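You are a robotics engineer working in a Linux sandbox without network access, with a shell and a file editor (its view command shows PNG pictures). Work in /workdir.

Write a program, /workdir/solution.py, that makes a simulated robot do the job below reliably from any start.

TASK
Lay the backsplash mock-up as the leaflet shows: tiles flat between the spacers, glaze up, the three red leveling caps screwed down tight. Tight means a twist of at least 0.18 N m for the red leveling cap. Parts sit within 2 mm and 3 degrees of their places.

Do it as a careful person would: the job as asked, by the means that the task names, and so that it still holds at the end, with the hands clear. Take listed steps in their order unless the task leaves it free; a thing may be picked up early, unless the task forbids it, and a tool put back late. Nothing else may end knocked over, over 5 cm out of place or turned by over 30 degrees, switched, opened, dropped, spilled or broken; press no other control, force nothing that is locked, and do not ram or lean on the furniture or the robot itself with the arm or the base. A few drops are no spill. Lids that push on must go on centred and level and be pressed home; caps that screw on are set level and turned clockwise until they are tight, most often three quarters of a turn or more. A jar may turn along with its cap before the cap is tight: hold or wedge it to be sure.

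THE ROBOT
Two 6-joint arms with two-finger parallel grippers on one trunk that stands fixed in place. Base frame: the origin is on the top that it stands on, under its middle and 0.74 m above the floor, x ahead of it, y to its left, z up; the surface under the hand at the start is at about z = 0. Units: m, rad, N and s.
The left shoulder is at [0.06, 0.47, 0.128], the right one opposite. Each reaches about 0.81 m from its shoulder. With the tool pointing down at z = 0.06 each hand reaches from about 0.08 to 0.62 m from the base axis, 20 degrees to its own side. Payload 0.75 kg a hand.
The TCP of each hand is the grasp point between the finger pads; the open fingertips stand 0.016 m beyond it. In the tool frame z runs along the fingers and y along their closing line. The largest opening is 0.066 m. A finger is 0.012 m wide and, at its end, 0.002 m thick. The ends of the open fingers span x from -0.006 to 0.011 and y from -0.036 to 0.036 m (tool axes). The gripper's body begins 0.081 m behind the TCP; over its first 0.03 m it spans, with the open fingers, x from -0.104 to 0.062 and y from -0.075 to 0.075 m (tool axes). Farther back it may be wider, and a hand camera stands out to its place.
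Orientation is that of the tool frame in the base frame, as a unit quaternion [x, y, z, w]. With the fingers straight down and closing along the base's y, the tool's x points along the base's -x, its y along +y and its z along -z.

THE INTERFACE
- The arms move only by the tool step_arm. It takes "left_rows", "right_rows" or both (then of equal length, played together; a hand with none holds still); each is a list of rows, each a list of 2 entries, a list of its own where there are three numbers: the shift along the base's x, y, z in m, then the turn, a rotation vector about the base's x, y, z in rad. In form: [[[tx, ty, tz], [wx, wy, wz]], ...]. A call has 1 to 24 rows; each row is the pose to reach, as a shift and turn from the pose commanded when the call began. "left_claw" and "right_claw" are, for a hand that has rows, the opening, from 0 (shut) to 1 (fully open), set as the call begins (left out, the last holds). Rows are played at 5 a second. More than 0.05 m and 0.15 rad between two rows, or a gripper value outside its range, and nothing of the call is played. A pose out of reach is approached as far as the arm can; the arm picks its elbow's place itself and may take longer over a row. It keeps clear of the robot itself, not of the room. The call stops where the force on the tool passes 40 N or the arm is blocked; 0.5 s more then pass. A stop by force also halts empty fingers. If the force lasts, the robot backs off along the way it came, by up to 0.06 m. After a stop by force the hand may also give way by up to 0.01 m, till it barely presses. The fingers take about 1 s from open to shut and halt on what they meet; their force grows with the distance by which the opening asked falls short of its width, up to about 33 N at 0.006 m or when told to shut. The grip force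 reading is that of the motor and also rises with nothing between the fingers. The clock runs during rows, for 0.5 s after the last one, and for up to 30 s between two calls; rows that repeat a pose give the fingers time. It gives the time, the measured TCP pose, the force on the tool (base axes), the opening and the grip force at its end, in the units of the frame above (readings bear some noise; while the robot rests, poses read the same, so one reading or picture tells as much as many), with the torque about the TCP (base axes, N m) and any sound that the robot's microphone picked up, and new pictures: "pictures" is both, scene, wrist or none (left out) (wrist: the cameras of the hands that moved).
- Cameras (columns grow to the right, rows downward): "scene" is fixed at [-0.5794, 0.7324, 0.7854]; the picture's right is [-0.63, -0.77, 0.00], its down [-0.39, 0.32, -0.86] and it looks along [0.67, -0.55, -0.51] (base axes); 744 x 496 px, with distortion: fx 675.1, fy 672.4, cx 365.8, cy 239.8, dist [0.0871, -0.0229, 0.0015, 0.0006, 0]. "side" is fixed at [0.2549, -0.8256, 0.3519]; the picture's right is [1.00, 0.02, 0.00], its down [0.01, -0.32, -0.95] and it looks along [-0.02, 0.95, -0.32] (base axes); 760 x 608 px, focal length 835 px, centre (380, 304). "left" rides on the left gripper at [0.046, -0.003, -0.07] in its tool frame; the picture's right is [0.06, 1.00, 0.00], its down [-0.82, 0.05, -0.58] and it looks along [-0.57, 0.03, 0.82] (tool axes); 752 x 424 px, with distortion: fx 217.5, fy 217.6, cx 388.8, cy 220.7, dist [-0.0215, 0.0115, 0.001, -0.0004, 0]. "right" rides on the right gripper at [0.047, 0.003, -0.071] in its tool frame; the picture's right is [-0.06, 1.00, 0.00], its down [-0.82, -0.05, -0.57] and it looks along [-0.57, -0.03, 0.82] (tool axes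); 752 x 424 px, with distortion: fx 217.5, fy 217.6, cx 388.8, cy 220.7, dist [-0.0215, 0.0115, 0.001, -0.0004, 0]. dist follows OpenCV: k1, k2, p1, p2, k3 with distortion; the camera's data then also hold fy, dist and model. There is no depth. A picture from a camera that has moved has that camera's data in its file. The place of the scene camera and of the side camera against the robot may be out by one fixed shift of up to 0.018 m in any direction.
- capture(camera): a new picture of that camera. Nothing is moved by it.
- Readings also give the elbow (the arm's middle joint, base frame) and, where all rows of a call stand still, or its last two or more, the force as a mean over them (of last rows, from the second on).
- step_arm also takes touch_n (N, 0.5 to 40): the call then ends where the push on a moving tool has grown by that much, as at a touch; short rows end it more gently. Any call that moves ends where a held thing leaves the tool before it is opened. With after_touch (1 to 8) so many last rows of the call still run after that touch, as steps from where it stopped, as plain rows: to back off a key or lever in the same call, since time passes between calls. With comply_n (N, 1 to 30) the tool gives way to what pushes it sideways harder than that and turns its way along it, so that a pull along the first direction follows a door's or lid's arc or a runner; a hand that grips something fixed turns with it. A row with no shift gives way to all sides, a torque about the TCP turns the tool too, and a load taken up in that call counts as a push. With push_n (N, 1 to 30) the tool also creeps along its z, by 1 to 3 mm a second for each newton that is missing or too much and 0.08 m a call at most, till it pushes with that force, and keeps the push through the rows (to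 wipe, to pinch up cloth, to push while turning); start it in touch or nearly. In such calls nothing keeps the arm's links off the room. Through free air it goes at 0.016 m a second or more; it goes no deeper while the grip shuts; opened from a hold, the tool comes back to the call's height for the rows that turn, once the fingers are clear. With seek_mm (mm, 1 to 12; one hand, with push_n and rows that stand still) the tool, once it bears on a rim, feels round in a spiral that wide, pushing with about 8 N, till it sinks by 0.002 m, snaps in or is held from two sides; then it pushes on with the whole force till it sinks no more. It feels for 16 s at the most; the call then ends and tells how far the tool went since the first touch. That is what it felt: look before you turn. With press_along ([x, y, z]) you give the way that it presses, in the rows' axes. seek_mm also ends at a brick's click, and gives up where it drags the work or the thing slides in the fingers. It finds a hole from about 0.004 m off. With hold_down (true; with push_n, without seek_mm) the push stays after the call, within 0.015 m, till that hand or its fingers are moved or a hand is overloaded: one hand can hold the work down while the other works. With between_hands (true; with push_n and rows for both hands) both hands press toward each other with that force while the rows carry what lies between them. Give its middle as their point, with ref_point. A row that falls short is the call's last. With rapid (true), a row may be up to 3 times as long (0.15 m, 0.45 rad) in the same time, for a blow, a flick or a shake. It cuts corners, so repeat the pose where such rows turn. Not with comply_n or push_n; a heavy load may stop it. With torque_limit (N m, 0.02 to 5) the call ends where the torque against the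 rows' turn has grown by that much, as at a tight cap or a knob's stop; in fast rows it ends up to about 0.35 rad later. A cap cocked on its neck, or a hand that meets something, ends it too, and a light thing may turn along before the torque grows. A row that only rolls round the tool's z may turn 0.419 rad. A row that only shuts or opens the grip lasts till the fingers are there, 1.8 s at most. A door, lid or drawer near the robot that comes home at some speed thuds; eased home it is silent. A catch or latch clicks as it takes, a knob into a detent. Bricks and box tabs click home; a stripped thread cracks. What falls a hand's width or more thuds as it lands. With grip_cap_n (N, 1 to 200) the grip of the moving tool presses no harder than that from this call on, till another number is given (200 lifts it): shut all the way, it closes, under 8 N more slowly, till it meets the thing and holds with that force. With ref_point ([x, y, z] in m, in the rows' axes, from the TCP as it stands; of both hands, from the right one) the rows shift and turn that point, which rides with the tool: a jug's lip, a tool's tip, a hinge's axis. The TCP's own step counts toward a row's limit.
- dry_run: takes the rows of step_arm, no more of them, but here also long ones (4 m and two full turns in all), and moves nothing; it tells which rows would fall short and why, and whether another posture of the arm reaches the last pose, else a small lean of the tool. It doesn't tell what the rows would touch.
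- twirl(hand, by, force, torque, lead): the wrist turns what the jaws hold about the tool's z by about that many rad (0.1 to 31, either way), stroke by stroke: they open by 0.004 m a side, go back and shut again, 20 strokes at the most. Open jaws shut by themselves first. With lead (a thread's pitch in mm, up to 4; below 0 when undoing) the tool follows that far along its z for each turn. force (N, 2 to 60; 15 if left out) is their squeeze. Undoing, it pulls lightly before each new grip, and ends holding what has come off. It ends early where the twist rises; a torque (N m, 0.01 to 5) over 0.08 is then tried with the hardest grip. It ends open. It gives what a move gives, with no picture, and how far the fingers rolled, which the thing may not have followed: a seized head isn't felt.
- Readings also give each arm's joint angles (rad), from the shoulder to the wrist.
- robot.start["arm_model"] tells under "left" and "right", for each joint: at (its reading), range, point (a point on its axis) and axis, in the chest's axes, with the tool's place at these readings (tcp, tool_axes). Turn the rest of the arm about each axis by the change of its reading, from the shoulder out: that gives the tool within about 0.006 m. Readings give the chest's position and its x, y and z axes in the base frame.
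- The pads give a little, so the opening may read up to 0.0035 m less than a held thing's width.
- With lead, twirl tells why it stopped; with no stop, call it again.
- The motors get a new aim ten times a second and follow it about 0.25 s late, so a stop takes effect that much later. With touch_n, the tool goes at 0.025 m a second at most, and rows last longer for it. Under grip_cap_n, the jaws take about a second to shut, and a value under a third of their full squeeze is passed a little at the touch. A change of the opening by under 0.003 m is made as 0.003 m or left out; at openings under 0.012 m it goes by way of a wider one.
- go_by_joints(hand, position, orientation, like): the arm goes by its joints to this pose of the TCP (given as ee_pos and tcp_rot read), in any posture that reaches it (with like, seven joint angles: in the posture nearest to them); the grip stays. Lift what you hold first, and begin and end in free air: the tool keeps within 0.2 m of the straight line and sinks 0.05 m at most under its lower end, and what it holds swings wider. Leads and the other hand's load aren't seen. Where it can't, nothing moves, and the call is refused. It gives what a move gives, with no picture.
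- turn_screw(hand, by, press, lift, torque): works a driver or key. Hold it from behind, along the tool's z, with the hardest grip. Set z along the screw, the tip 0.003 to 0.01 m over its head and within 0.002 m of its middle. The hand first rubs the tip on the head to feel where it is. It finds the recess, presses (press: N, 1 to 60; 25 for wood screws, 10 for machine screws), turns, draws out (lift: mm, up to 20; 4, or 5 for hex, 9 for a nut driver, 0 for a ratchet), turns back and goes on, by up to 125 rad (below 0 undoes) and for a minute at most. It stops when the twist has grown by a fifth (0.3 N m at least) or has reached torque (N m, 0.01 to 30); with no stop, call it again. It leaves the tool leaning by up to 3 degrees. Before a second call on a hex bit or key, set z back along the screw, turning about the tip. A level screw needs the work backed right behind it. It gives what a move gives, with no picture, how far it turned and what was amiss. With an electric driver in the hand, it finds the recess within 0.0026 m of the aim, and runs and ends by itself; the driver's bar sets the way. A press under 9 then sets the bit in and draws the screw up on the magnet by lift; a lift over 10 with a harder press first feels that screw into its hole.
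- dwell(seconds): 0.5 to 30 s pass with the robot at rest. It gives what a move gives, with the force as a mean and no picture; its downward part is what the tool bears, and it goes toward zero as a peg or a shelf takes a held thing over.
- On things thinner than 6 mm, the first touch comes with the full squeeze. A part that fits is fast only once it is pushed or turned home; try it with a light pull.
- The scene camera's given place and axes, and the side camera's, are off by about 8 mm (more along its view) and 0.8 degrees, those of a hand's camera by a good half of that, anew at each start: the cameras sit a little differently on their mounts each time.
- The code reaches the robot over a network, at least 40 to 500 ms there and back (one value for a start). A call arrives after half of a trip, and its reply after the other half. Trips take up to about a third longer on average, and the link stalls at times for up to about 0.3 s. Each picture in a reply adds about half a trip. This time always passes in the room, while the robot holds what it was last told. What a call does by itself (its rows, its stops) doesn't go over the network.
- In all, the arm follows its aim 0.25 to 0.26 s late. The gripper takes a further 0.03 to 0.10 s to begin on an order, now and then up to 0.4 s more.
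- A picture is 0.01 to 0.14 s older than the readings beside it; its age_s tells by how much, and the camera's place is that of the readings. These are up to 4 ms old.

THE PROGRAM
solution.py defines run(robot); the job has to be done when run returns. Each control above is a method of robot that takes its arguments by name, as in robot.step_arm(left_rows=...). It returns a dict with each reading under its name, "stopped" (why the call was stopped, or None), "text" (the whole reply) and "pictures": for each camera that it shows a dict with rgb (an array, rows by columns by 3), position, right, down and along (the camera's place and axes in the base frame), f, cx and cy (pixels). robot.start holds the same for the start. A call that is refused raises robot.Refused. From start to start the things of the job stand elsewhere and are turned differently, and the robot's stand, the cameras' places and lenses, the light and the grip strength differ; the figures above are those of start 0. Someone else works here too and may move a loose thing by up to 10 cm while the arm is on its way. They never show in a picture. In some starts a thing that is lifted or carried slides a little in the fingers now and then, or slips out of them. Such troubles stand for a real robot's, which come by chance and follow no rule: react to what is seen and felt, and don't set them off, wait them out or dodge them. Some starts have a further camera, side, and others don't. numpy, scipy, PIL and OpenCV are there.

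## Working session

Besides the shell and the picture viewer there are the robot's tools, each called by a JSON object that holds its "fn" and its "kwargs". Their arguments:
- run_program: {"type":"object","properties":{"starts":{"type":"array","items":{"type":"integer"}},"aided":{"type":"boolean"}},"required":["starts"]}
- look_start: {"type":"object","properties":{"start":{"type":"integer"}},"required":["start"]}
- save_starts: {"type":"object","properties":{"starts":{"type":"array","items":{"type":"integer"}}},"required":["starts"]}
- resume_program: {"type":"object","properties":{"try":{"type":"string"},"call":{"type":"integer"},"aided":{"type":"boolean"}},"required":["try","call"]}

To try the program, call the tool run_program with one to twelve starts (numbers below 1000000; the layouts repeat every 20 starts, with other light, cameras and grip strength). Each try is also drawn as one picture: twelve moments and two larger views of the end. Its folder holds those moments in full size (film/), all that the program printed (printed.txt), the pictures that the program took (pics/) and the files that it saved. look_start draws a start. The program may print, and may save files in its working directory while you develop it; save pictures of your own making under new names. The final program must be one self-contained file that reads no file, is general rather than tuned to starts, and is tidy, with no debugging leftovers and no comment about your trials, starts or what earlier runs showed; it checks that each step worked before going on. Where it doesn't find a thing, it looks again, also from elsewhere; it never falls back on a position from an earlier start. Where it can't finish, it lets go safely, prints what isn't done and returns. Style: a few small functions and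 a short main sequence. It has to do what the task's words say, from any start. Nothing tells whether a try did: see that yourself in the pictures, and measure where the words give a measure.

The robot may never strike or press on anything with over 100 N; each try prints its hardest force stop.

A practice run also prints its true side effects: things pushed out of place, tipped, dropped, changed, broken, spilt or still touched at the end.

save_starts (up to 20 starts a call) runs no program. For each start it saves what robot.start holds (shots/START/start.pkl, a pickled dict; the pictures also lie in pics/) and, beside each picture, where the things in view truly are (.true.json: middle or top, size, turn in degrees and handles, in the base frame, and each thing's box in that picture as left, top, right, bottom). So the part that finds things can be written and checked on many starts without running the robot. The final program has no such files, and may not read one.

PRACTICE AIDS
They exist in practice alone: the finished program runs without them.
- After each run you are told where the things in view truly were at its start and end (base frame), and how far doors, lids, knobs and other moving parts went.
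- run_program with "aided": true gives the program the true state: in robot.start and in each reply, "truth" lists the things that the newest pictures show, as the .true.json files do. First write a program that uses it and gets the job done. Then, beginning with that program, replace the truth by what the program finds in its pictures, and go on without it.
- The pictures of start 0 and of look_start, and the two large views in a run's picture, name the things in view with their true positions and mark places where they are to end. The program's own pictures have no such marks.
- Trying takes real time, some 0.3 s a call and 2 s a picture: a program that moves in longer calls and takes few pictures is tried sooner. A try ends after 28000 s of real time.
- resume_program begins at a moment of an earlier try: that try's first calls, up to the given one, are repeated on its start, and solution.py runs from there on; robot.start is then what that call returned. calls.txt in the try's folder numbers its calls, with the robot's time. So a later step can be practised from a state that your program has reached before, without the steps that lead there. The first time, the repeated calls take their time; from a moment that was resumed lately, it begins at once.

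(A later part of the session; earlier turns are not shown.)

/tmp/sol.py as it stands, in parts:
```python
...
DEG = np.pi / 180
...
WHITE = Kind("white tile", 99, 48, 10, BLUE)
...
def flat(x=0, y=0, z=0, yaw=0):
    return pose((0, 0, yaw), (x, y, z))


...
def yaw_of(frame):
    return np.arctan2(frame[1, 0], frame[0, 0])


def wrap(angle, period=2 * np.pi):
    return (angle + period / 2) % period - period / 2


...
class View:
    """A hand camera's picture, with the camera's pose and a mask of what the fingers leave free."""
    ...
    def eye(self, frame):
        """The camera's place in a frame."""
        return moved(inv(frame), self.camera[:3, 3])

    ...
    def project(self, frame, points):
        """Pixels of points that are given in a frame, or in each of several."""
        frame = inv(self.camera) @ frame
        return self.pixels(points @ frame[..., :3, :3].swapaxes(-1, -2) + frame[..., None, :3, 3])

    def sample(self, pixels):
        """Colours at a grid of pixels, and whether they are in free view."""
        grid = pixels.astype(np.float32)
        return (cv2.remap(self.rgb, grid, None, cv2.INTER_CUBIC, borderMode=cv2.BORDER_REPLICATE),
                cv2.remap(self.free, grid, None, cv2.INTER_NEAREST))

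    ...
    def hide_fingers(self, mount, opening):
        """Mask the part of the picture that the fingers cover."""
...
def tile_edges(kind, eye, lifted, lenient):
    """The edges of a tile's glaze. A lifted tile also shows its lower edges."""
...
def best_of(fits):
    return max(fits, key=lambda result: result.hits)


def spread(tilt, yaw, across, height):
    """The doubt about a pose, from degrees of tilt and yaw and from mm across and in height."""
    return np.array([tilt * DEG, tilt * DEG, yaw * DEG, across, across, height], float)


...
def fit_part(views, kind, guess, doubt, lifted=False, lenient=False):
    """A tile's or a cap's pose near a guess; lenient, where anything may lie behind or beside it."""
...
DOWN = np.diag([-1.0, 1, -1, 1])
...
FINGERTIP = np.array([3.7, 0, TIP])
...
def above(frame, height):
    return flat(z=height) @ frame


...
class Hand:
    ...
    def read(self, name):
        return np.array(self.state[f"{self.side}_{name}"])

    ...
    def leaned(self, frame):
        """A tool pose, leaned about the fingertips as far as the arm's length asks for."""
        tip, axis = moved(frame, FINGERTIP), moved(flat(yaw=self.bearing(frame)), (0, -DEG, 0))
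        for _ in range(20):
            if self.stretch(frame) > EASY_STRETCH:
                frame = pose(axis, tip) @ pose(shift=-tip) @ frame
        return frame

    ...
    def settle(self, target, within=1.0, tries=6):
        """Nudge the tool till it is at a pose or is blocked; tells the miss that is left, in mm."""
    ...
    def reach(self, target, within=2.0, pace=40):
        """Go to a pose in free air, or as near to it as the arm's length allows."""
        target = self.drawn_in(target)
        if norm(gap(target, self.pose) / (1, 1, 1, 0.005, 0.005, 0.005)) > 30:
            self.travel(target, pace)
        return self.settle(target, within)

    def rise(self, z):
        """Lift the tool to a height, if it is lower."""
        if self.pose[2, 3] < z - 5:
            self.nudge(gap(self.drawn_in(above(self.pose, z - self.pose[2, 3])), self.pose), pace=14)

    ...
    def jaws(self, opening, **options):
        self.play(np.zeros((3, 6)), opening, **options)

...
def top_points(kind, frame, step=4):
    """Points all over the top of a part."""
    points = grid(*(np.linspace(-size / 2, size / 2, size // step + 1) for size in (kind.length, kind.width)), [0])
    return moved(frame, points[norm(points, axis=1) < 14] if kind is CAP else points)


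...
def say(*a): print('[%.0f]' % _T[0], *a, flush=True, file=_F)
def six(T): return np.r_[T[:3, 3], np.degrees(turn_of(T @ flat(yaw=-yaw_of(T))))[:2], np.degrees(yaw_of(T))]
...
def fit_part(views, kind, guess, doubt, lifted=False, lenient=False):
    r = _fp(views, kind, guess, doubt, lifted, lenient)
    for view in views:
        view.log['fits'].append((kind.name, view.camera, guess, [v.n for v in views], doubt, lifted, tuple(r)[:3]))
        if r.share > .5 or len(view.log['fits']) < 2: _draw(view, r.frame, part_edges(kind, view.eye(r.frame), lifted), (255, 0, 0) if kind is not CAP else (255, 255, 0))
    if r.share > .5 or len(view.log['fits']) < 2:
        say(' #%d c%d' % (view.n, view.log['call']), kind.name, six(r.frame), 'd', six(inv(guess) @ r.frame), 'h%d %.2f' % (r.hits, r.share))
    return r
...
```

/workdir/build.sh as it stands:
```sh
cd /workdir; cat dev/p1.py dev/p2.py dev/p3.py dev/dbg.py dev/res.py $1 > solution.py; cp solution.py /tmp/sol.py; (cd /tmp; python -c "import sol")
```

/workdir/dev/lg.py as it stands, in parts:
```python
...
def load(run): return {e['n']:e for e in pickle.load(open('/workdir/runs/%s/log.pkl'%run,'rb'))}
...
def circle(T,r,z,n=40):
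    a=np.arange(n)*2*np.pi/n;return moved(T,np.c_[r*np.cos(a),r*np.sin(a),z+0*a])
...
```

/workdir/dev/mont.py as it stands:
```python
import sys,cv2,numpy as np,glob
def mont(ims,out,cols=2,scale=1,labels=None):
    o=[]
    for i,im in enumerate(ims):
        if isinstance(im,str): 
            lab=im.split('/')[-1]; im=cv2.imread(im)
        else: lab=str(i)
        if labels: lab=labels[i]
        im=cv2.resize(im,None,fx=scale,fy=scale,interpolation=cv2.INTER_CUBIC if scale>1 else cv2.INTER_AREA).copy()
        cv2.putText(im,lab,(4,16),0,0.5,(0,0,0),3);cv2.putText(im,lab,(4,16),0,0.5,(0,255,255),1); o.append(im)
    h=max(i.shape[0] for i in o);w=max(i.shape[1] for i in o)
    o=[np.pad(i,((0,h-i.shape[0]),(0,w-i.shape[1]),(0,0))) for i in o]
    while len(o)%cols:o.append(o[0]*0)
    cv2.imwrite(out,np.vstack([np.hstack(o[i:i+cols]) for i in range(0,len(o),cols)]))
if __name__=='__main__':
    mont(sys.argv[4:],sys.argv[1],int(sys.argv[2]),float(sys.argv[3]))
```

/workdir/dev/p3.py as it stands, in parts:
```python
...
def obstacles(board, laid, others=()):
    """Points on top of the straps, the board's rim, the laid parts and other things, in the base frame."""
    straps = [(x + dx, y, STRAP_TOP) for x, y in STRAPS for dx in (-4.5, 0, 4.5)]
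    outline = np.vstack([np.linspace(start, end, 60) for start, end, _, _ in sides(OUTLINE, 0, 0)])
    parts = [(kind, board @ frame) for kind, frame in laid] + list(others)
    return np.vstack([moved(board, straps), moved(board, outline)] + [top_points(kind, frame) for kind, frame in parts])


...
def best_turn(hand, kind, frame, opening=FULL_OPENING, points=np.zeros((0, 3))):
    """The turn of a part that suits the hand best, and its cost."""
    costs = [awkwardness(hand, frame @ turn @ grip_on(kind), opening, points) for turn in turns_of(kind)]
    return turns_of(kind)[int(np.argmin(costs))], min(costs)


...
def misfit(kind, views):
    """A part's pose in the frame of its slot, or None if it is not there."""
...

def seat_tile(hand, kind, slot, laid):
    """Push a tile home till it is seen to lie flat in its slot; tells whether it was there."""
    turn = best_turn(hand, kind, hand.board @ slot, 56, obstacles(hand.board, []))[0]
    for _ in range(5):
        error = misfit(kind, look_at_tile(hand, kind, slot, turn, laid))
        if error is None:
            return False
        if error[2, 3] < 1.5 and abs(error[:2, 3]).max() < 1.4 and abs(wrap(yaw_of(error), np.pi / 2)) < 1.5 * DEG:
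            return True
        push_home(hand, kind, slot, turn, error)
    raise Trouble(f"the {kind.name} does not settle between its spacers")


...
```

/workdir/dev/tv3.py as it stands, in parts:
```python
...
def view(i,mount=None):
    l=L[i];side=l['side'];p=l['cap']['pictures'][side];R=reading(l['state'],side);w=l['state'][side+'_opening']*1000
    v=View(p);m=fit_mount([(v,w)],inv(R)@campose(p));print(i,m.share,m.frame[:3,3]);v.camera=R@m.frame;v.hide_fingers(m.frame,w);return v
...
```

```bash
cd /workdir && cat > dev/seateval.py <<'E'
exec(open('/workdir/dev/lg.py').read())
S=pickle.load(open('/workdir/dev/seat_white.pkl','rb'))
import collections
def mk(v,gain=1):
    p=dict(v['pic']);rgb=cv2.imdecode(p['rgb'],1);p['rgb']=np.clip(rgb*float(gain),0,255).astype(np.uint8);w=View(p,v['cam']);w.hide_fingers(v['mount'],v['opening']);w.raw=p['rgb'];return w
def face(w):
    c,f=w.sample(w.project(np.eye(4),0.8*top_points(WHITE,np.eye(4))[None]));return c[f>0][:,2]
if __name__=='__main__':
    by=collections.defaultdict(list)
    for s in S:
        w=mk(s['views'][0]);b=face(w); by[s['run'],s['views'][0]['side']].append((np.median(b),(b>250).mean()))
    for k,v in by.items():
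        v=np.array(v); print(k[0][4:],k[1][0],'%.0f/%.2f'%(v[:,0].max(),v[:,1].max()),end=' | ')
    print()
    T=np.array([s['truth'] for s in S if s['truth'][2]>0.5])
    print(len(S),len(T))
    near=T[np.abs(T[:,:2]).max(1)<2.2]
    print(near)
E
python dev/seateval.py
```

```text
start20 r 192/0.00 | start20 l 254/0.71 | start23 r 150/0.03 | start23 l 247/0.34 | start24 r 143/0.00 | start24 l 254/0.68 | start26 r 121/0.00 | start26 l 233/0.00 | start27 r 203/0.28 | start27 l 254/0.86 | start29 r 176/0.05 | start29 l 251/0.54 | start31 r 139/0.00 | start31 l 215/0.00 | start34 l 251/0.52 | start35 r 89/0.00 | start35 l 253/0.67 | start36 l 255/0.81 | start36 r 93/0.00 | start38 r 142/0.18 | start38 l 234/0.00 | start21 r 93/0.00 | start21 l 252/0.58 | start22 r 142/0.08 | start22 l 228/0.25 | start25 r 153/0.00 | start25 l 248/0.46 | start26 r 179/0.16 | start26 l 233/0.07 | start28 r 107/0.17 | start28 l 254/0.64 | start29 r 166/0.00 | start29 l 254/0.66 | start30 l 254/0.95 | start30 r 134/0.00 | start32 r 179/0.22 | start32 l 244/0.01 | start33 r 213/0.37 | start33 l 239/0.36 | start37 r 201/0.00 | start37 l 240/0.00 | start39 r 162/0.02 | start39 l 251/0.52 | start43 r 145/0.00 | start43 l 254/0.76 | start21 r 99/0.00 | start21 l 246/0.35 | start22 r 144/0.00 | start22 l 239/0.26 | start32 r 192/0.19 | start32 l 254/0.70 | start39 r 156/0.00 | start39 l 255/0.72 | start44 r 141/0.00 | start44 l 241/0.10 | start45 r 162/0.00 | start45 l 236/0.30 | start46 r 185/0.00 | start46 l 212/0.00 | start47 r 147/0.00 | start47 l 235/0.11 | start48 r 107/0.00 | start48 l 226/0.00 | start49 r 169/0.00 | start49 l 254/0.64 | start50 l 254/0.95 | start50 r 140/0.14 | start51 r 164/0.00 | start51 l 221/0.00 | start46 r 182/0.14 | start46 l 226/0.00 | start48 r 115/0.02 | start48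 l 231/0.00 | start52 r 207/0.26 | start52 l 254/0.67 | start53 r 217/0.19 | start53 l 243/0.46 | start54 l 239/0.00 | start54 r 148/0.08 | start55 r 127/0.02 | start55 l 255/0.76 | start56 l 253/0.83 | start56 r 113/0.22 | start57 r 229/0.14 | start57 l 255/0.87 | start58 r 146/0.00 | start58 l 243/0.27 | start59 r 105/0.00 | start59 l 254/0.71 | start60 r 178/0.00 | start60 l 241/0.08 | start63 r 132/0.00 | start63 l 234/0.20 | start21 r 105/0.00 | start21 l 242/0.39 | start40 r 237/0.45 | start40 l 241/0.42 | start41 r 108/0.00 | start41 l 249/0.50 | start42 r 165/0.16 | start42 l 215/0.00 | start46 r 181/0.18 | start46 l 223/0.03 | start52 r 177/0.24 | start52 l 254/0.80 | start57 r 225/0.10 | start57 l 255/0.84 | start61 r 116/0.00 | start61 l 238/0.00 | start62 r 168/0.19 | start62 l 205/0.00 | start64 r 150/0.08 | start64 l 231/0.02 | start65 r 149/0.00 | start65 l 253/0.67 | start66 r 179/0.11 | start66 l 254/0.65 | start70 l 235/0.25 | start70 r 102/0.00 | start72 r 181/0.24 | start72 l 248/0.48 | start75 r 146/0.00 | start75 l 228/0.00 | start76 l 249/0.50 | start76 r 132/0.00 | start78 r 136/0.15 | start78 l 213/0.00 | start83 r 108/0.00 | start83 l 253/0.56 | start105 r 147/0.00 | start105 l 255/0.98 | 
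497 207
[[ 0.6 -1.4  3.0  1.0  6.0]
 [ 1.0  1.1  3.0 -2.0  6.0]
 [-0.3 -2.0  3.0  2.0  6.0]
 [-0.3 -1.4  3.0 -2.0  6.0]
 [ 0.4 -0.5  3.0 -2.0  6.0]
 [ 2.1  1.1  3.0  2.0  3.0]
 [ 0.6 -2.1  3.0  2.0  6.0]
 [ 0.6 -2.1  3.0  2.0  6.0]
 [ 0.1  2.0  3.0 -1.0  6.0]
 [-0.8 -1.5  3.0 -2.0  6.0]
 [-2.0  1.3  3.0 -1.0  3.0]
 [-1.0 -1.8  3.0 -2.0  6.0]
 [-0.2 -1.9  3.0  1.0  6.0]
 [-0.2 -2.2  3.0 -1.0  6.0]
 [-0.3 -2.0  3.0  1.0  6.0]
 [ 2.1  0.8  3.0  1.0  3.0]
 [-1.2  2.0  3.0  1.0  6.0]
 [ 0.4 -1.3  3.0  1.0  6.0]
 [ 2.1  1.1  3.0  2.0  3.0]
 [ 0.0  1.4  3.0 -2.0  6.0]
 [ 0.4 -1.3  3.0  2.0  6.0]
 [-0.0  2.1  3.0 -2.0  6.0]
 [-0.7  2.1  3.0  1.0  6.0]]
```

```bash
cd /workdir && cat > dev/seat2.py <<'E'
import sys
sys.argv=sys.argv[:1]+sys.argv[1:]
__name__='x'
exec(open('/workdir/dev/seateval.py').read())
cv2.setNumThreads(1)
def hide_glare(view,kind,level=245,r=8):
    glare=cv2.erode((view.rgb.min(2)>level).astype(np.uint8),np.ones((3,3)))
    for u in view.project(np.eye(4),tile_edges(kind,view.eye(np.eye(4)),False,True)[:,:3]).round().astype(int):
        if 0<=u[1]<glare.shape[0] and 0<=u[0]<glare.shape[1] and glare[u[1],u[0]]: cv2.circle(view.free,tuple(map(int,u)),r,0,-1)
def fits(views,kind=WHITE):
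    best=best_of(fit_part(views,kind,flat(z=up),spread(4,1.5,2.5,2),lenient=True) for up in (0,4))
    seated=fit_part(views,kind,flat(),spread(0.05,0.5,0.5,0.15),lenient=True)
    return np.r_[six(best.frame),best.hits,best.share,six(seated.frame),seated.hits,seated.share]
part=int(sys.argv[1]); out={}
for i,s in enumerate(S):
    if i%2!=part or s['views'][0]['side']!='left': continue
    for g in (1,1.35):
        vs=[mk(v,g) for v in s['views']]
        a=fits(vs)
        for v in vs: hide_glare(v,WHITE)
        out[i,g]=(s['run'],s['n'],s['slot'],s['truth'],a,fits(vs))
pickle.dump(out,open('/tmp/seat2_%d.pkl'%part,'wb'))
E
export OMP_NUM_THREADS=1 OPENBLAS_NUM_THREADS=1; time (python dev/seat2.py 0 & python dev/seat2.py 1; wait)
cat > /tmp/r.py <<'E'
import pickle,numpy as np
np.set_printoptions(suppress=True, linewidth=200, precision=1, floatmode='fixed')
O={**pickle.load(open('/tmp/seat2_0.pkl','rb')),**pickle.load(open('/tmp/seat2_1.pkl','rb'))}
def verdict(a):
    e,sh=a[:6],a[7]
    if a[14]>0.88*a[6] and abs(a[8:10]).max()<1.4: e,sh=a[8:14],a[15]
    if sh<=0.55: return 'none'
    return 'ok' if e[2]<1.5 and abs(e[:2]).max()<1.4 and abs(e[5])<1.5 else 'push'
import collections
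for g in (1,1.35):
    for w,name in ((4,'plain'),(5,'masked')):
        c=collections.Counter((('raised' if v[3][2]>0.5 else 'seated'),verdict(v[w])) for k,v in O.items() if k[1]==g and '105' not in v[0])
        c5=collections.Counter((('raised' if v[3][2]>0.5 else 'seated'),verdict(v[w])) for k,v in O.items() if k[1]==g and '105' in v[0])
        print(g,name,sorted(c.items()),'| 105:',sorted(c5.items()))
for k,v in O.items():
    if (v[3][2]>0.5)==(verdict(v[5])=='ok') or (v[3][2]>0.5 and verdict(v[4])=='ok'): print(k,v[0],v[1],v[2][:2],v[3],verdict(v[4]),verdict(v[5]),v[5])
E
python /tmp/r.py
```

```text
1 plain [(('raised', 'push'), 122), (('seated', 'ok'), 153), (('seated', 'push'), 2)] | 105: [(('raised', 'push'), 3), (('seated', 'ok'), 1), (('seated', 'push'), 30)]
1 masked [(('raised', 'push'), 122), (('seated', 'ok'), 154), (('seated', 'push'), 1)] | 105: [(('raised', 'push'), 3), (('seated', 'ok'), 19), (('seated', 'push'), 12)]
1.35 plain [(('raised', 'push'), 122), (('seated', 'ok'), 136), (('seated', 'push'), 19)] | 105: [(('raised', 'none'), 3), (('seated', 'none'), 29), (('seated', 'ok'), 1), (('seated', 'push'), 1)]
1.35 masked [(('raised', 'ok'), 1), (('raised', 'push'), 121), (('seated', 'ok'), 153), (('seated', 'push'), 2)] | 105: [(('raised', 'ok'), 3), (('seated', 'none'), 2), (('seated', 'ok'), 3), (('seated', 'push'), 26)]
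(184, 1.35) 024_start32 93 [ 51.0 -51.0] [ 3.1 -0.5  3.0 -1.0  3.0] push ok [  0.6  -0.2   1.8  -2.7  -2.6  -0.9 219.0   0.9   1.0  -0.3   0.1  -0.0  -0.0  -0.7 195.3   0.8]
(386, 1) 026_start61 72 [ 51.0 -51.0] [-0.5 -0.2  0.0  0.0  0.0] push push [ -0.8   0.7   4.2   2.1  -3.5   0.5 275.0   0.7  -0.6  -0.2  -0.1  -0.0  -0.0  -0.0 237.5   0.6]
(464, 1.35) 031_start105 34 [51.0 51.0] [ 3.4 -0.3  3.0 -1.0  3.0] none ok [ -0.7   0.1  -1.8   5.4   1.1   0.1 123.3   0.8  -0.1   0.1  -0.1   0.0  -0.0   0.2 104.3   0.6]
(468, 1) 031_start105 77 [-51.0 -51.0] [-0.2  0.6  0.0  0.0  0.0] push push [ -0.9   0.7   2.2  -1.5  -3.8   0.2 169.0   0.8  -0.4   0.2   0.1  -0.0  -0.0  -0.4 119.0   0.6]
(468, 1.35) 031_start105 77 [-51.0 -51.0] [-0.2  0.6  0.0  0.0  0.0] none push [ 0.0  0.2  3.4  3.7 -0.6  0.2 66.0  0.9  0.0 -0.1  0.0  0.0  0.0  0.0 50.0  0.7]
(470, 1.35) 031_start105 81 [-51.0 -51.0] [-0.2  0.6  0.0  0.0  0.0] none none [-0.2  4.7 -1.8 -2.5  1.9 -0.8 83.6  0.5  0.0  0.0  0.1 -0.0  0.0 -0.0 53.0  0.6]
(472, 1.35) 031_start105 89 [-51.0 -51.0] [-0.2  0.6  0.0  0.0  0.0] none push [  0.1   4.6  -1.9  -2.4   1.3  -0.6 110.3   0.6   0.2   0.1   0.1  -0.0   0.0   0.1  80.0   0.7]
(474, 1.35) 031_start105 93 [-51.0 -51.0] [-0.2  0.6  0.0  0.0  0.0] none push [ 0.2  0.1  2.7  3.6  1.8 -0.8 92.0  0.9 -0.0  0.0  0.1 -0.0  0.0 -0.1 63.0  0.6]
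(476, 1.35) 031_start105 97 [-51.0 -51.0] [-0.2  0.6  0.0  0.0  0.0] none push [ 0.8  0.1  3.2  4.0 -1.0  0.0 78.4  0.9  0.2 -0.1  0.0  0.0  0.0 -0.1 66.3  0.8]
(478, 1) 031_start105 105 [-51.0 -51.0] [-0.2  0.6  0.0  0.0  0.0] push push [  0.6   0.8   1.5  -4.0  -1.7   0.1 188.7   0.9   0.3   0.6   0.1  -0.0   0.0   0.4 164.9   0.8]
(478, 1.35) 031_start105 105 [-51.0 -51.0] [-0.2  0.6  0.0  0.0  0.0] none push [-0.7  4.6 -2.0 -3.3 -0.2 -0.6 86.8  0.6 -0.0 -0.0  0.0 -0.0  0.0  0.1 52.0  0.7]
(480, 1.35) 031_start105 109 [-51.0 -51.0] [-0.2  0.6  0.0  0.0  0.0] none push [ 0.0  0.1  3.4  4.4  1.6 -0.5 91.8  0.9  0.0  0.1  0.1 -0.0  0.0  0.0 57.0  0.6]
(482, 1.35) 031_start105 117 [-51.0 -51.0] [-0.2  0.6  0.0  0.0  0.0] none push [-1.0  0.1  1.9  2.3 -0.7  0.3 82.0  0.9 -0.1  0.0  0.1 -0.0  0.0  0.3 63.0  0.7]
(484, 1) 031_start105 121 [-51.0 -51.0] [-0.2  0.6  0.0  0.0  0.0] push push [  0.5   0.6   1.7  -1.3  -1.4  -0.2 190.5   0.9   0.2   0.5   0.2  -0.0   0.0   0.2 164.5   0.8]
(484, 1.35) 031_start105 121 [-51.0 -51.0] [-0.2  0.6  0.0  0.0  0.0] none push [ 0.6  0.3  3.5  3.0  0.5 -0.3 92.0  0.9  0.2 -0.1  0.0  0.0  0.0 -0.3 56.6  0.6]
(486, 1) 031_start105 125 [-51.0 -51.0] [-0.2  0.6  0.0  0.0  0.0] push push [  0.8   0.8   1.6  -3.8  -2.3   0.0 176.3   0.9   0.3   0.6   0.1  -0.0   0.0   0.5 152.0   0.8]
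(486, 1.35) 031_start105 125 [-51.0 -51.0] [-0.2  0.6  0.0  0.0  0.0] none push [-0.0  0.0  3.3  4.6 -0.8  0.3 64.9  0.9  0.0 -0.0  0.0 -0.0  0.0  0.4 51.6  0.7]
(488, 1) 031_start105 133 [-51.0 -51.0] [-0.2  0.6  0.0  0.0  0.0] push push [  0.2   0.9   1.7  -4.6   1.4  -0.2 215.8   0.9   0.2   0.4   0.1  -0.0  -0.0   0.1 180.3   0.7]
(488, 1.35) 031_start105 133 [-51.0 -51.0] [-0.2  0.6  0.0  0.0  0.0] none push [ -1.9   0.8   1.4  -5.9  -0.4   0.1 100.5   0.9  -0.1   0.2   0.1  -0.0   0.0   0.3  88.1   0.8]
(490, 1.35) 031_start105 137 [-51.0 -51.0] [-0.2  0.6  0.0  0.0  0.0] none push [ 0.0  0.1  2.6  3.1 -1.5  0.2 65.0  0.9  0.0 -0.2  0.0  0.0 -0.0 -0.1 51.0  0.7]
(492, 1.35) 031_start105 145 [-51.0 -51.0] [-0.2  0.6  0.0  0.0  0.0] none push [ -0.0   4.6  -1.9  -2.1   1.1  -0.6 106.3   0.6   0.2   0.0   0.1  -0.0   0.0   0.2  85.0   0.8]
(494, 1) 031_start105 149 [-51.0 -51.0] [-0.2  0.6  0.0  0.0  0.0] push push [  0.7   0.7   1.9  -0.8  -1.2  -0.1 169.0   0.8   0.3   0.6   0.2  -0.0   0.0   0.5 148.5   0.7]
(494, 1.35) 031_start105 149 [-51.0 -51.0] [-0.2  0.6  0.0  0.0  0.0] none push [ 0.0  0.1  3.8  4.7 -0.7 -0.1 71.8  0.9  0.0 -0.1  0.0  0.0 -0.0 -0.0 56.0  0.7]
(496, 1.35) 031_start105 153 [-51.0 -51.0] [-0.2  0.6  0.0  0.0  0.0] push push [  0.9  -0.0   2.8   4.2  -1.4   0.1 124.6   0.9   0.4   0.2   0.1  -0.0   0.0   0.3  97.6   0.7]
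(241, 1.35) 024_start51 28 [-51.0  51.0] [ 0.0 -0.5  0.0  0.0  0.0] push push [ -0.2   2.1  -0.4  -1.2  -0.8  -0.1 253.9   0.8  -0.1   2.0  -0.2  -0.0  -0.0   0.3 244.9   0.8]
(319, 1.35) 025_start60 28 [-51.0  51.0] [-0.0 -0.2  0.0  1.0  0.0] push push [ -0.3   0.3   3.0  -4.7   0.6  -0.5 241.5   0.8   0.5   0.2   0.2   0.0  -0.0  -0.3 188.1   0.6]
(463, 1.35) 031_start105 32 [51.0 51.0] [3.2 0.6 3.0 1.0 3.0] none ok [ -1.0  -0.2   0.3  -0.2  -2.4   0.9 140.9   0.7  -0.2  -0.1   0.0  -0.0  -0.0   0.9 120.4   0.7]
(467, 1.35) 031_start105 75 [-51.0 -51.0] [-3.2  0.1  3.0  1.0  3.0] none ok [-0.6 -0.2  0.8  3.3 -5.4 -0.3 91.9  0.8 -0.1  0.1 -0.0 -0.0 -0.0  0.3 70.0  0.6]
(469, 1) 031_start105 79 [-51.0 -51.0] [-0.2  0.6  0.0  0.0  0.0] push push [  0.7   0.2   2.5   3.7  -0.8  -0.2 180.9   1.0   0.3   0.3   0.2  -0.0   0.0  -0.4 154.0   0.8]
(469, 1.35) 031_start105 79 [-51.0 -51.0] [-0.2  0.6  0.0  0.0  0.0] none push [ 0.0  0.2  3.7  4.1  1.1 -0.4 77.0  0.9 -0.0  0.0  0.1 -0.0  0.0  0.1 51.0  0.6]
(471, 1.35) 031_start105 83 [-51.0 -51.0] [-0.2  0.6  0.0  0.0  0.0] none none [ 0.0  4.9 -1.3 -1.5 -1.0 -0.4 80.7  0.5  0.0 -0.0  0.0 -0.0  0.0  0.1 53.0  0.7]
(473, 1) 031_start105 91 [-51.0 -51.0] [-0.2  0.6  0.0  0.0  0.0] push push [  0.8   0.3   3.1   3.5  -1.8  -0.1 177.8   0.9   0.3   0.1   0.1  -0.0   0.0  -0.3 126.5   0.7]
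(473, 1.35) 031_start105 91 [-51.0 -51.0] [-0.2  0.6  0.0  0.0  0.0] none push [ 0.0  0.1  3.3  4.1 -0.1  0.2 65.2  0.9 -0.0 -0.1  0.0  0.0  0.0  0.1 49.0  0.7]
(475, 1) 031_start105 95 [-51.0 -51.0] [-0.2  0.6  0.0  0.0  0.0] push push [  0.8   0.3   2.7   2.8  -1.5  -0.2 171.0   0.9   0.3   0.4   0.2  -0.0   0.0   0.2 147.0   0.7]
(475, 1.35) 031_start105 95 [-51.0 -51.0] [-0.2  0.6  0.0  0.0  0.0] none push [ 0.0  0.2  3.5  4.1  0.1  0.1 63.8  0.9 -0.0 -0.0  0.0  0.0  0.0  0.1 48.0  0.7]
(477, 1.35) 031_start105 103 [-51.0 -51.0] [-0.2  0.6  0.0  0.0  0.0] none push [  0.4  -0.1   2.8   4.7   0.9  -0.5 100.4   0.9   0.2  -0.0   0.1  -0.0   0.0  -0.1  67.4   0.6]
(479, 1) 031_start105 107 [-51.0 -51.0] [-0.2  0.6  0.0  0.0  0.0] push push [  0.3  -0.2   2.1   4.6   1.5  -0.8 174.7   0.8   0.1   0.2   0.1  -0.0   0.0  -0.1 131.0   0.6]
(479, 1.35) 031_start105 107 [-51.0 -51.0] [-0.2  0.6  0.0  0.0  0.0] none push [-0.5  4.7 -2.0 -2.9  1.5 -0.7 96.4  0.6 -0.0 -0.2  0.0 -0.0  0.0  0.2 64.6  0.7]
(481, 1.35) 031_start105 111 [-51.0 -51.0] [-0.2  0.6  0.0  0.0  0.0] none push [ 0.0  0.1  3.8  4.4 -0.6 -0.2 73.4  0.9  0.0 -0.1  0.0  0.0 -0.0 -0.1 58.0  0.7]
(485, 1.35) 031_start105 123 [-51.0 -51.0] [-0.2  0.6  0.0  0.0  0.0] none push [-0.5  4.7 -1.7 -3.6  1.6 -0.7 95.2  0.6 -0.1 -0.0  0.1 -0.0  0.0  0.3 65.6  0.7]
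(487, 1.35) 031_start105 131 [-51.0 -51.0] [-0.2  0.6  0.0  0.0  0.0] none push [  0.7   0.0   3.1   4.3  -0.2  -0.4 116.5   0.9   0.4  -0.0   0.1  -0.0   0.0  -0.3  83.0   0.7]
(489, 1) 031_start105 135 [-51.0 -51.0] [-0.2  0.6  0.0  0.0  0.0] push push [  0.7   0.2   2.5   3.9  -1.0  -0.2 189.8   0.9   0.2   0.6   0.2  -0.0   0.0   0.2 159.0   0.7]
(489, 1.35) 031_start105 135 [-51.0 -51.0] [-0.2  0.6  0.0  0.0  0.0] none push [ 0.9  0.2  4.4  5.1 -0.4 -0.2 83.8  0.9  0.2 -0.0  0.0 -0.0  0.0 -0.0 57.3  0.6]
(491, 1.35) 031_start105 139 [-51.0 -51.0] [-0.2  0.6  0.0  0.0  0.0] none push [ 0.0  4.6 -1.9 -2.4  0.3 -0.5 97.0  0.6  0.3 -0.1  0.1 -0.0  0.0  0.2 74.3  0.8]
(493, 1) 031_start105 147 [-51.0 -51.0] [-0.2  0.6  0.0  0.0  0.0] push push [  0.9   0.2   3.2   3.9  -1.5  -0.2 170.0   0.9   0.4   0.1   0.1  -0.0   0.0  -0.5 125.0   0.7]
(493, 1.35) 031_start105 147 [-51.0 -51.0] [-0.2  0.6  0.0  0.0  0.0] none push [ 0.0  0.2  3.7  4.6 -0.7  0.3 62.0  0.9  0.0 -0.1  0.0  0.0  0.0  0.1 46.1  0.7]
(495, 1.35) 031_start105 151 [-51.0 -51.0] [-0.2  0.6  0.0  0.0  0.0] none push [ 0.0  0.2  3.4  3.6 -0.2 -0.0 65.4  0.9 -0.0 -0.1  0.0  0.0 -0.0 -0.0 52.0  0.7]
real	2m52.290s
user	5m38.201s
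sys	0m1.881s
```

```bash
cd /workdir && rm -f dev/seat_green.pkl && python - <<'E'
s=open('dev/p3.py').read()
s=s.replace('''def seat_tile(hand, kind, slot, laid):
    """Push a tile home till it is seen to lie flat in its slot; tells whether it was there."""
    turn = best_turn(hand, kind, hand.board @ slot, 56, obstacles(hand.board, []))[0]
    for _ in range(5):
        error = misfit(kind, look_at_tile(hand, kind, slot, turn, laid))
        if error is None:
            return False
        if error[2, 3] < 1.5 and abs(error[:2, 3]).max() < 1.4 and abs(wrap(yaw_of(error), np.pi / 2)) < 1.5 * DEG:
            return True
''','''def feels_flat(hand, kind, slot, turn):
    """Whether the shut fingertips meet a tile at the laid height, toward two opposite corners that have no strap."""
    corner, heights = 0.3 * np.array([kind.length * (-1 if slot[0, 3] > 0 else 1), kind.width]), []
    hand.jaws(0)
    for spot in (corner, -corner):
        tool = hand.leaned(hand.board @ slot @ flat(*spot) @ turn @ flat(*FINGERTIP) @ DOWN)
        hand.reach(above(tool, 30), 4)
        hand.settle(above(tool, 9), 2)
        hand.settle(above(tool, -4), 1.5, 2)
        heights.append((hand.pose - tool)[2, 3])
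        hand.rise(tool[2, 3] + 30)
    say('felt', np.array(heights))
    return max(np.abs(heights)) < 2.2


def seat_tile(hand, kind, slot, laid):
    """Push a tile home till it lies flat in its slot; tells whether it was there.

    Glare can hide a white tile's edge against the trim, so where pushes do not help, the fingertips decide.
    """
    turn = best_turn(hand, kind, hand.board @ slot, 56, obstacles(hand.board, []))[0]
    for pushes in range(5):
        error = misfit(kind, look_at_tile(hand, kind, slot, turn, laid))
        if error is None:
            return False
        if error[2, 3] < 1.5 and abs(error[:2, 3]).max() < 1.4 and abs(wrap(yaw_of(error), np.pi / 2)) < 1.5 * DEG:
            return True
        if pushes > 1 and feels_flat(hand, kind, slot, turn):
            return True
''')
open('dev/p3.py','w').write(s)
E
cat > dev/feel.py <<'E'

# ======== dev: feel after every look, and stop before the caps
_lt = look_at_tile
def look_at_tile(hand, kind, slot, turn, laid):
    v = _lt(hand, kind, slot, turn, laid)
    feels_flat(hand, kind, slot, turn)
    return v
STEPS = STEPS[:4]
E
sh build.sh dev/feel.py
```

```text
(no output)
```

{"fn": "run_program", "kwargs": {"starts": [105,50,57,42], "aided": true}}

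```text
start 105: the program ran to its end; ended at 1201 s after 776 calls; force stops 3, the hardest at 54 N; side effects: none; picture: runs/032_start105/film.png
truly, at the start (base frame, m): tile backer board middle [0.295, -0.005, 0.032], turned 169.0 degrees; white field tile middle [0.276, 0.366, 0.021], turned -90.0 degrees; white field tile middle [0.276, 0.234, 0.021], turned -90.0 degrees; white field tile middle [0.358, 0.234, 0.021], turned -90.0 degrees; white field tile middle [0.44, 0.367, 0.021], turned -90.0 degrees; green accent tile middle [0.358, 0.366, 0.021], turned -90.0 degrees; green half tile middle [0.352, -0.262, 0.021], turned -80.0 degrees; green half tile middle [0.376, -0.335, 0.021], turned -151.0 degrees; red leveling cap middle [0.263, -0.249, 0.026], turned -80.0 degrees; red leveling cap middle [0.286, -0.302, 0.026], turned 159.0 degrees; red leveling cap middle [0.289, -0.39, 0.026], turned -80.0 degrees; small tile carrier middle [0.32, -0.312, 0.008], turned -80.0 degrees; black accent tile middle [0.44, 0.235, 0.021], turned -90.0 degrees; tile leaflet middle [0.601, 0.023, 0.133], turned -88.0 degrees; wide tile carrier middle [0.358, 0.3, 0.008], turned -90.0 degrees; orange crew t-shirt middle [0.557, -0.418, 0.044], its own corners (two of the hem, then the upper outer ends) [[0.463, -0.425, 0.003], [0.567, -0.399, 0.002], [0.476, -0.546, 0.012], [0.488, -0.358, 0.001]], the middle of its top edge [0.667, -0.449, 0.005], 12% lying open
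truly, at the end (base frame, m): tile backer board middle [0.295, -0.005, 0.032], turned 169.0 degrees; white field tile middle [0.254, 0.049, 0.035], turned -11.0 degrees; white field tile middle [0.234, -0.051, 0.035], turned -11.0 degrees; white field tile middle [0.335, -0.07, 0.035], turned -11.0 degrees; white field tile middle [0.355, 0.029, 0.035], turned -11.0 degrees; green accent tile middle [0.295, -0.011, 0.035], turned -11.0 degrees; green half tile middle [0.37, -0.025, 0.035], turned -101.0 degrees; green half tile middle [0.22, 0.005, 0.035], turned 169.0 degrees; red leveling cap middle [0.264, -0.249, 0.026], turned -80.0 degrees; red leveling cap middle [0.286, -0.301, 0.026], turned 159.0 degrees; red leveling cap middle [0.289, -0.39, 0.026], turned -80.0 degrees; small tile carrier middle [0.321, -0.312, 0.008], turned -80.0 degrees; wide tile carrier middle [0.358, 0.3, 0.008], turned -90.0 degrees; black accent tile middle [0.441, 0.235, 0.021], turned -90.0 degrees; orange crew t-shirt middle [0.557, -0.418, 0.044], its own corners (two of the hem, then the upper outer ends) [[0.463, -0.425, 0.003], [0.567, -0.399, 0.002], [0.476, -0.546, 0.012], [0.488, -0.358, 0.001]], the middle of its top edge [0.667, -0.449, 0.005], 12% lying open; tile leaflet middle [0.601, 0.023, 0.133], turned -88.0 degrees

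start 50: the program ran to its end; ended at 1166 s after 672 calls; force stops 2, the hardest at 70 N; side effects: none; picture: runs/032_start50/film.png
truly, at the start (base frame, m): tile backer board middle [0.334, 0.006, 0.032], turned 2.0 degrees; white field tile middle [0.268, 0.366, 0.021], turned -90.0 degrees; white field tile middle [0.268, 0.234, 0.021], turned -90.0 degrees; white field tile middle [0.35, 0.234, 0.021], turned -90.0 degrees; white field tile middle [0.432, 0.366, 0.021], turned -90.0 degrees; green accent tile middle [0.35, 0.366, 0.021], turned -90.0 degrees; green half tile middle [0.392, -0.232, 0.021], turned 15.0 degrees; green half tile middle [0.391, -0.307, 0.021], turned -81.0 degrees; red leveling cap middle [0.29, -0.206, 0.026], turned -81.0 degrees; red leveling cap middle [0.301, -0.277, 0.026], turned -81.0 degrees; red leveling cap middle [0.311, -0.348, 0.026], turned -81.0 degrees; black accent tile middle [0.432, 0.234, 0.021], turned -90.0 degrees; small tile carrier middle [0.345, -0.271, 0.008], turned -81.0 degrees; wide tile carrier middle [0.35, 0.3, 0.008], turned -90.0 degrees; tile leaflet middle [0.619, -0.003, 0.133], turned -89.0 degrees; orange crew t-shirt middle [0.557, -0.418, 0.044], its own corners (two of the hem, then the upper outer ends) [[0.463, -0.425, 0.003], [0.567, -0.399, 0.002], [0.476, -0.546, 0.012], [0.488, -0.358, 0.001]], the middle of its top edge [0.667, -0.449, 0.005], 12% lying open
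truly, at the end (base frame, m): tile backer board middle [0.334, 0.006, 0.032], turned 2.0 degrees; white field tile middle [0.269, 0.366, 0.021], turned -90.0 degrees; white field tile middle [0.383, 0.064, 0.035], turned 2.0 degrees; white field tile middle [0.281, 0.06, 0.035], turned 3.0 degrees; white field tile middle [0.433, 0.366, 0.021], turned -90.0 degrees; green accent tile middle [0.334, 0.011, 0.035], turned 2.0 degrees; green half tile middle [0.251, -0.004, 0.042], turned 42.0 degrees; green half tile middle [0.41, 0.014, 0.035], turned 92.0 degrees; red leveling cap middle [0.291, -0.206, 0.026], turned -82.0 degrees; red leveling cap middle [0.302, -0.277, 0.026], turned -82.0 degrees; red leveling cap middle [0.312, -0.348, 0.026], turned -82.0 degrees; small tile carrier middle [0.346, -0.27, 0.008], turned -82.0 degrees; wide tile carrier middle [0.351, 0.3, 0.008], turned -90.0 degrees; black accent tile middle [0.432, 0.234, 0.021], turned -90.0 degrees; orange crew t-shirt middle [0.557, -0.418, 0.044], its own corners (two of the hem, then the upper outer ends) [[0.463, -0.425, 0.003], [0.567, -0.399, 0.002], [0.476, -0.546, 0.012], [0.488, -0.358, 0.001]], the middle of its top edge [0.667, -0.449, 0.005], 12% lying open
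Not done: green half tile, white tile, white tile, leveling cap, leveling cap, leveling cap - no loose green half tile is to be seen within reach

start 57: the program ran to its end; ended at 1538 s after 846 calls; force stops 1, the hardest at 46 N; side effects: none; picture: runs/032_start57/film.png
truly, at the start (base frame, m): tile backer board middle [0.29, -0.046, 0.032], turned -19.0 degrees; white field tile middle [0.262, 0.317, 0.021], turned -87.0 degrees; white field tile middle [0.269, 0.185, 0.021], turned -87.0 degrees; white field tile middle [0.351, 0.189, 0.021], turned -87.0 degrees; white field tile middle [0.426, 0.325, 0.021], turned -87.0 degrees; green accent tile middle [0.344, 0.321, 0.021], turned -87.0 degrees; green half tile middle [0.39, -0.291, 0.021], turned -92.0 degrees; green half tile middle [0.379, -0.362, 0.021], turned -62.0 degrees; red leveling cap middle [0.306, -0.259, 0.026], turned -92.0 degrees; red leveling cap middle [0.289, -0.341, 0.026], turned 48.0 degrees; red leveling cap middle [0.301, -0.403, 0.026], turned -92.0 degrees; black accent tile middle [0.433, 0.194, 0.021], turned -87.0 degrees; wide tile carrier middle [0.347, 0.255, 0.008], turned -87.0 degrees; small tile carrier middle [0.348, -0.332, 0.008], turned -92.0 degrees; tile leaflet middle [0.612, -0.073, 0.133], turned -94.0 degrees
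truly, at the end (base frame, m): tile backer board middle [0.291, -0.046, 0.032], turned -19.0 degrees; white field tile middle [0.325, -0.105, 0.035], turned -18.0 degrees; white field tile middle [0.357, -0.009, 0.035], turned -19.0 degrees; white field tile middle [0.26, 0.024, 0.035], turned -19.0 degrees; white field tile middle [0.228, -0.073, 0.035], turned 161.0 degrees; green accent tile middle [0.293, -0.041, 0.035], turned 161.0 degrees; green half tile middle [0.365, -0.065, 0.035], turned -109.0 degrees; green half tile middle [0.22, -0.016, 0.035], turned -109.0 degrees; red leveling cap middle [0.308, -0.258, 0.026], turned -92.0 degrees; red leveling cap middle [0.29, -0.341, 0.026], turned 48.0 degrees; red leveling cap middle [0.302, -0.402, 0.026], turned -92.0 degrees; wide tile carrier middle [0.347, 0.255, 0.008], turned -87.0 degrees; small tile carrier middle [0.35, -0.332, 0.008], turned -92.0 degrees; black accent tile middle [0.433, 0.194, 0.021], turned -87.0 degrees; orange crew t-shirt middle [0.557, -0.468, 0.044], its own corners (two of the hem, then the upper outer ends) [[0.463, -0.475, 0.003], [0.567, -0.449, 0.002], [0.476, -0.596, 0.012], [0.488, -0.408, 0.001]], the middle of its top edge [0.667, -0.499, 0.005], 12% lying open; tile leaflet middle [0.612, -0.073, 0.133], turned -94.0 degrees

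start 42: the program ran to its end; ended at 1146 s after 721 calls; force stops 2, the hardest at 48 N; side effects: none; picture: runs/032_start42/film.png
truly, at the start (base frame, m): tile backer board middle [0.317, -0.005, 0.032], turned 176.0 degrees; white field tile middle [0.277, 0.362, 0.021], turned -91.0 degrees; white field tile middle [0.275, 0.23, 0.021], turned -91.0 degrees; white field tile middle [0.357, 0.229, 0.021], turned -91.0 degrees; white field tile middle [0.441, 0.361, 0.021], turned -91.0 degrees; green accent tile middle [0.359, 0.361, 0.021], turned -91.0 degrees; green half tile middle [0.376, -0.229, 0.021], turned -86.0 degrees; green half tile middle [0.382, -0.315, 0.021], turned -86.0 degrees; red leveling cap middle [0.289, -0.206, 0.026], turned -86.0 degrees; red leveling cap middle [0.294, -0.278, 0.026], turned -86.0 degrees; red leveling cap middle [0.28, -0.364, 0.026], turned 78.0 degrees; small tile carrier middle [0.339, -0.275, 0.008], turned -86.0 degrees; black accent tile middle [0.439, 0.229, 0.021], turned -91.0 degrees; wide tile carrier middle [0.358, 0.295, 0.008], turned -91.0 degrees; tile leaflet middle [0.609, 0.056, 0.133], turned -88.0 degrees; orange crew t-shirt middle [0.557, -0.418, 0.044], its own corners (two of the hem, then the upper outer ends) [[0.463, -0.425, 0.003], [0.567, -0.399, 0.002], [0.476, -0.546, 0.012], [0.488, -0.358, 0.001]], the middle of its top edge [0.667, -0.449, 0.005], 12% lying open
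truly, at the end (base frame, m): tile backer board middle [0.317, -0.005, 0.032], turned 176.0 degrees; white field tile middle [0.27, 0.045, 0.035], turned -4.0 degrees; white field tile middle [0.364, -0.064, 0.035], turned -4.0 degrees; white field tile middle [0.263, -0.056, 0.035], turned -4.0 degrees; white field tile middle [0.372, 0.037, 0.035], turned -4.0 degrees; green accent tile middle [0.317, -0.01, 0.035], turned -4.0 degrees; green half tile middle [0.241, -0.003, 0.035], turned -94.0 degrees; green half tile middle [0.394, -0.015, 0.035], turned 86.0 degrees; red leveling cap middle [0.291, -0.204, 0.026], turned -86.0 degrees; red leveling cap middle [0.296, -0.276, 0.026], turned -86.0 degrees; red leveling cap middle [0.282, -0.362, 0.026], turned 78.0 degrees; small tile carrier middle [0.341, -0.273, 0.008], turned -86.0 degrees; wide tile carrier middle [0.358, 0.295, 0.008], turned -91.0 degrees; black accent tile middle [0.439, 0.229, 0.021], turned -91.0 degrees; orange crew t-shirt middle [0.557, -0.418, 0.044], its own corners (two of the hem, then the upper outer ends) [[0.463, -0.425, 0.003], [0.567, -0.399, 0.002], [0.476, -0.546, 0.012], [0.488, -0.358, 0.001]], the middle of its top edge [0.667, -0.449, 0.005], 12% lying open; tile leaflet middle [0.609, 0.056, 0.133], turned -88.0 degrees
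```

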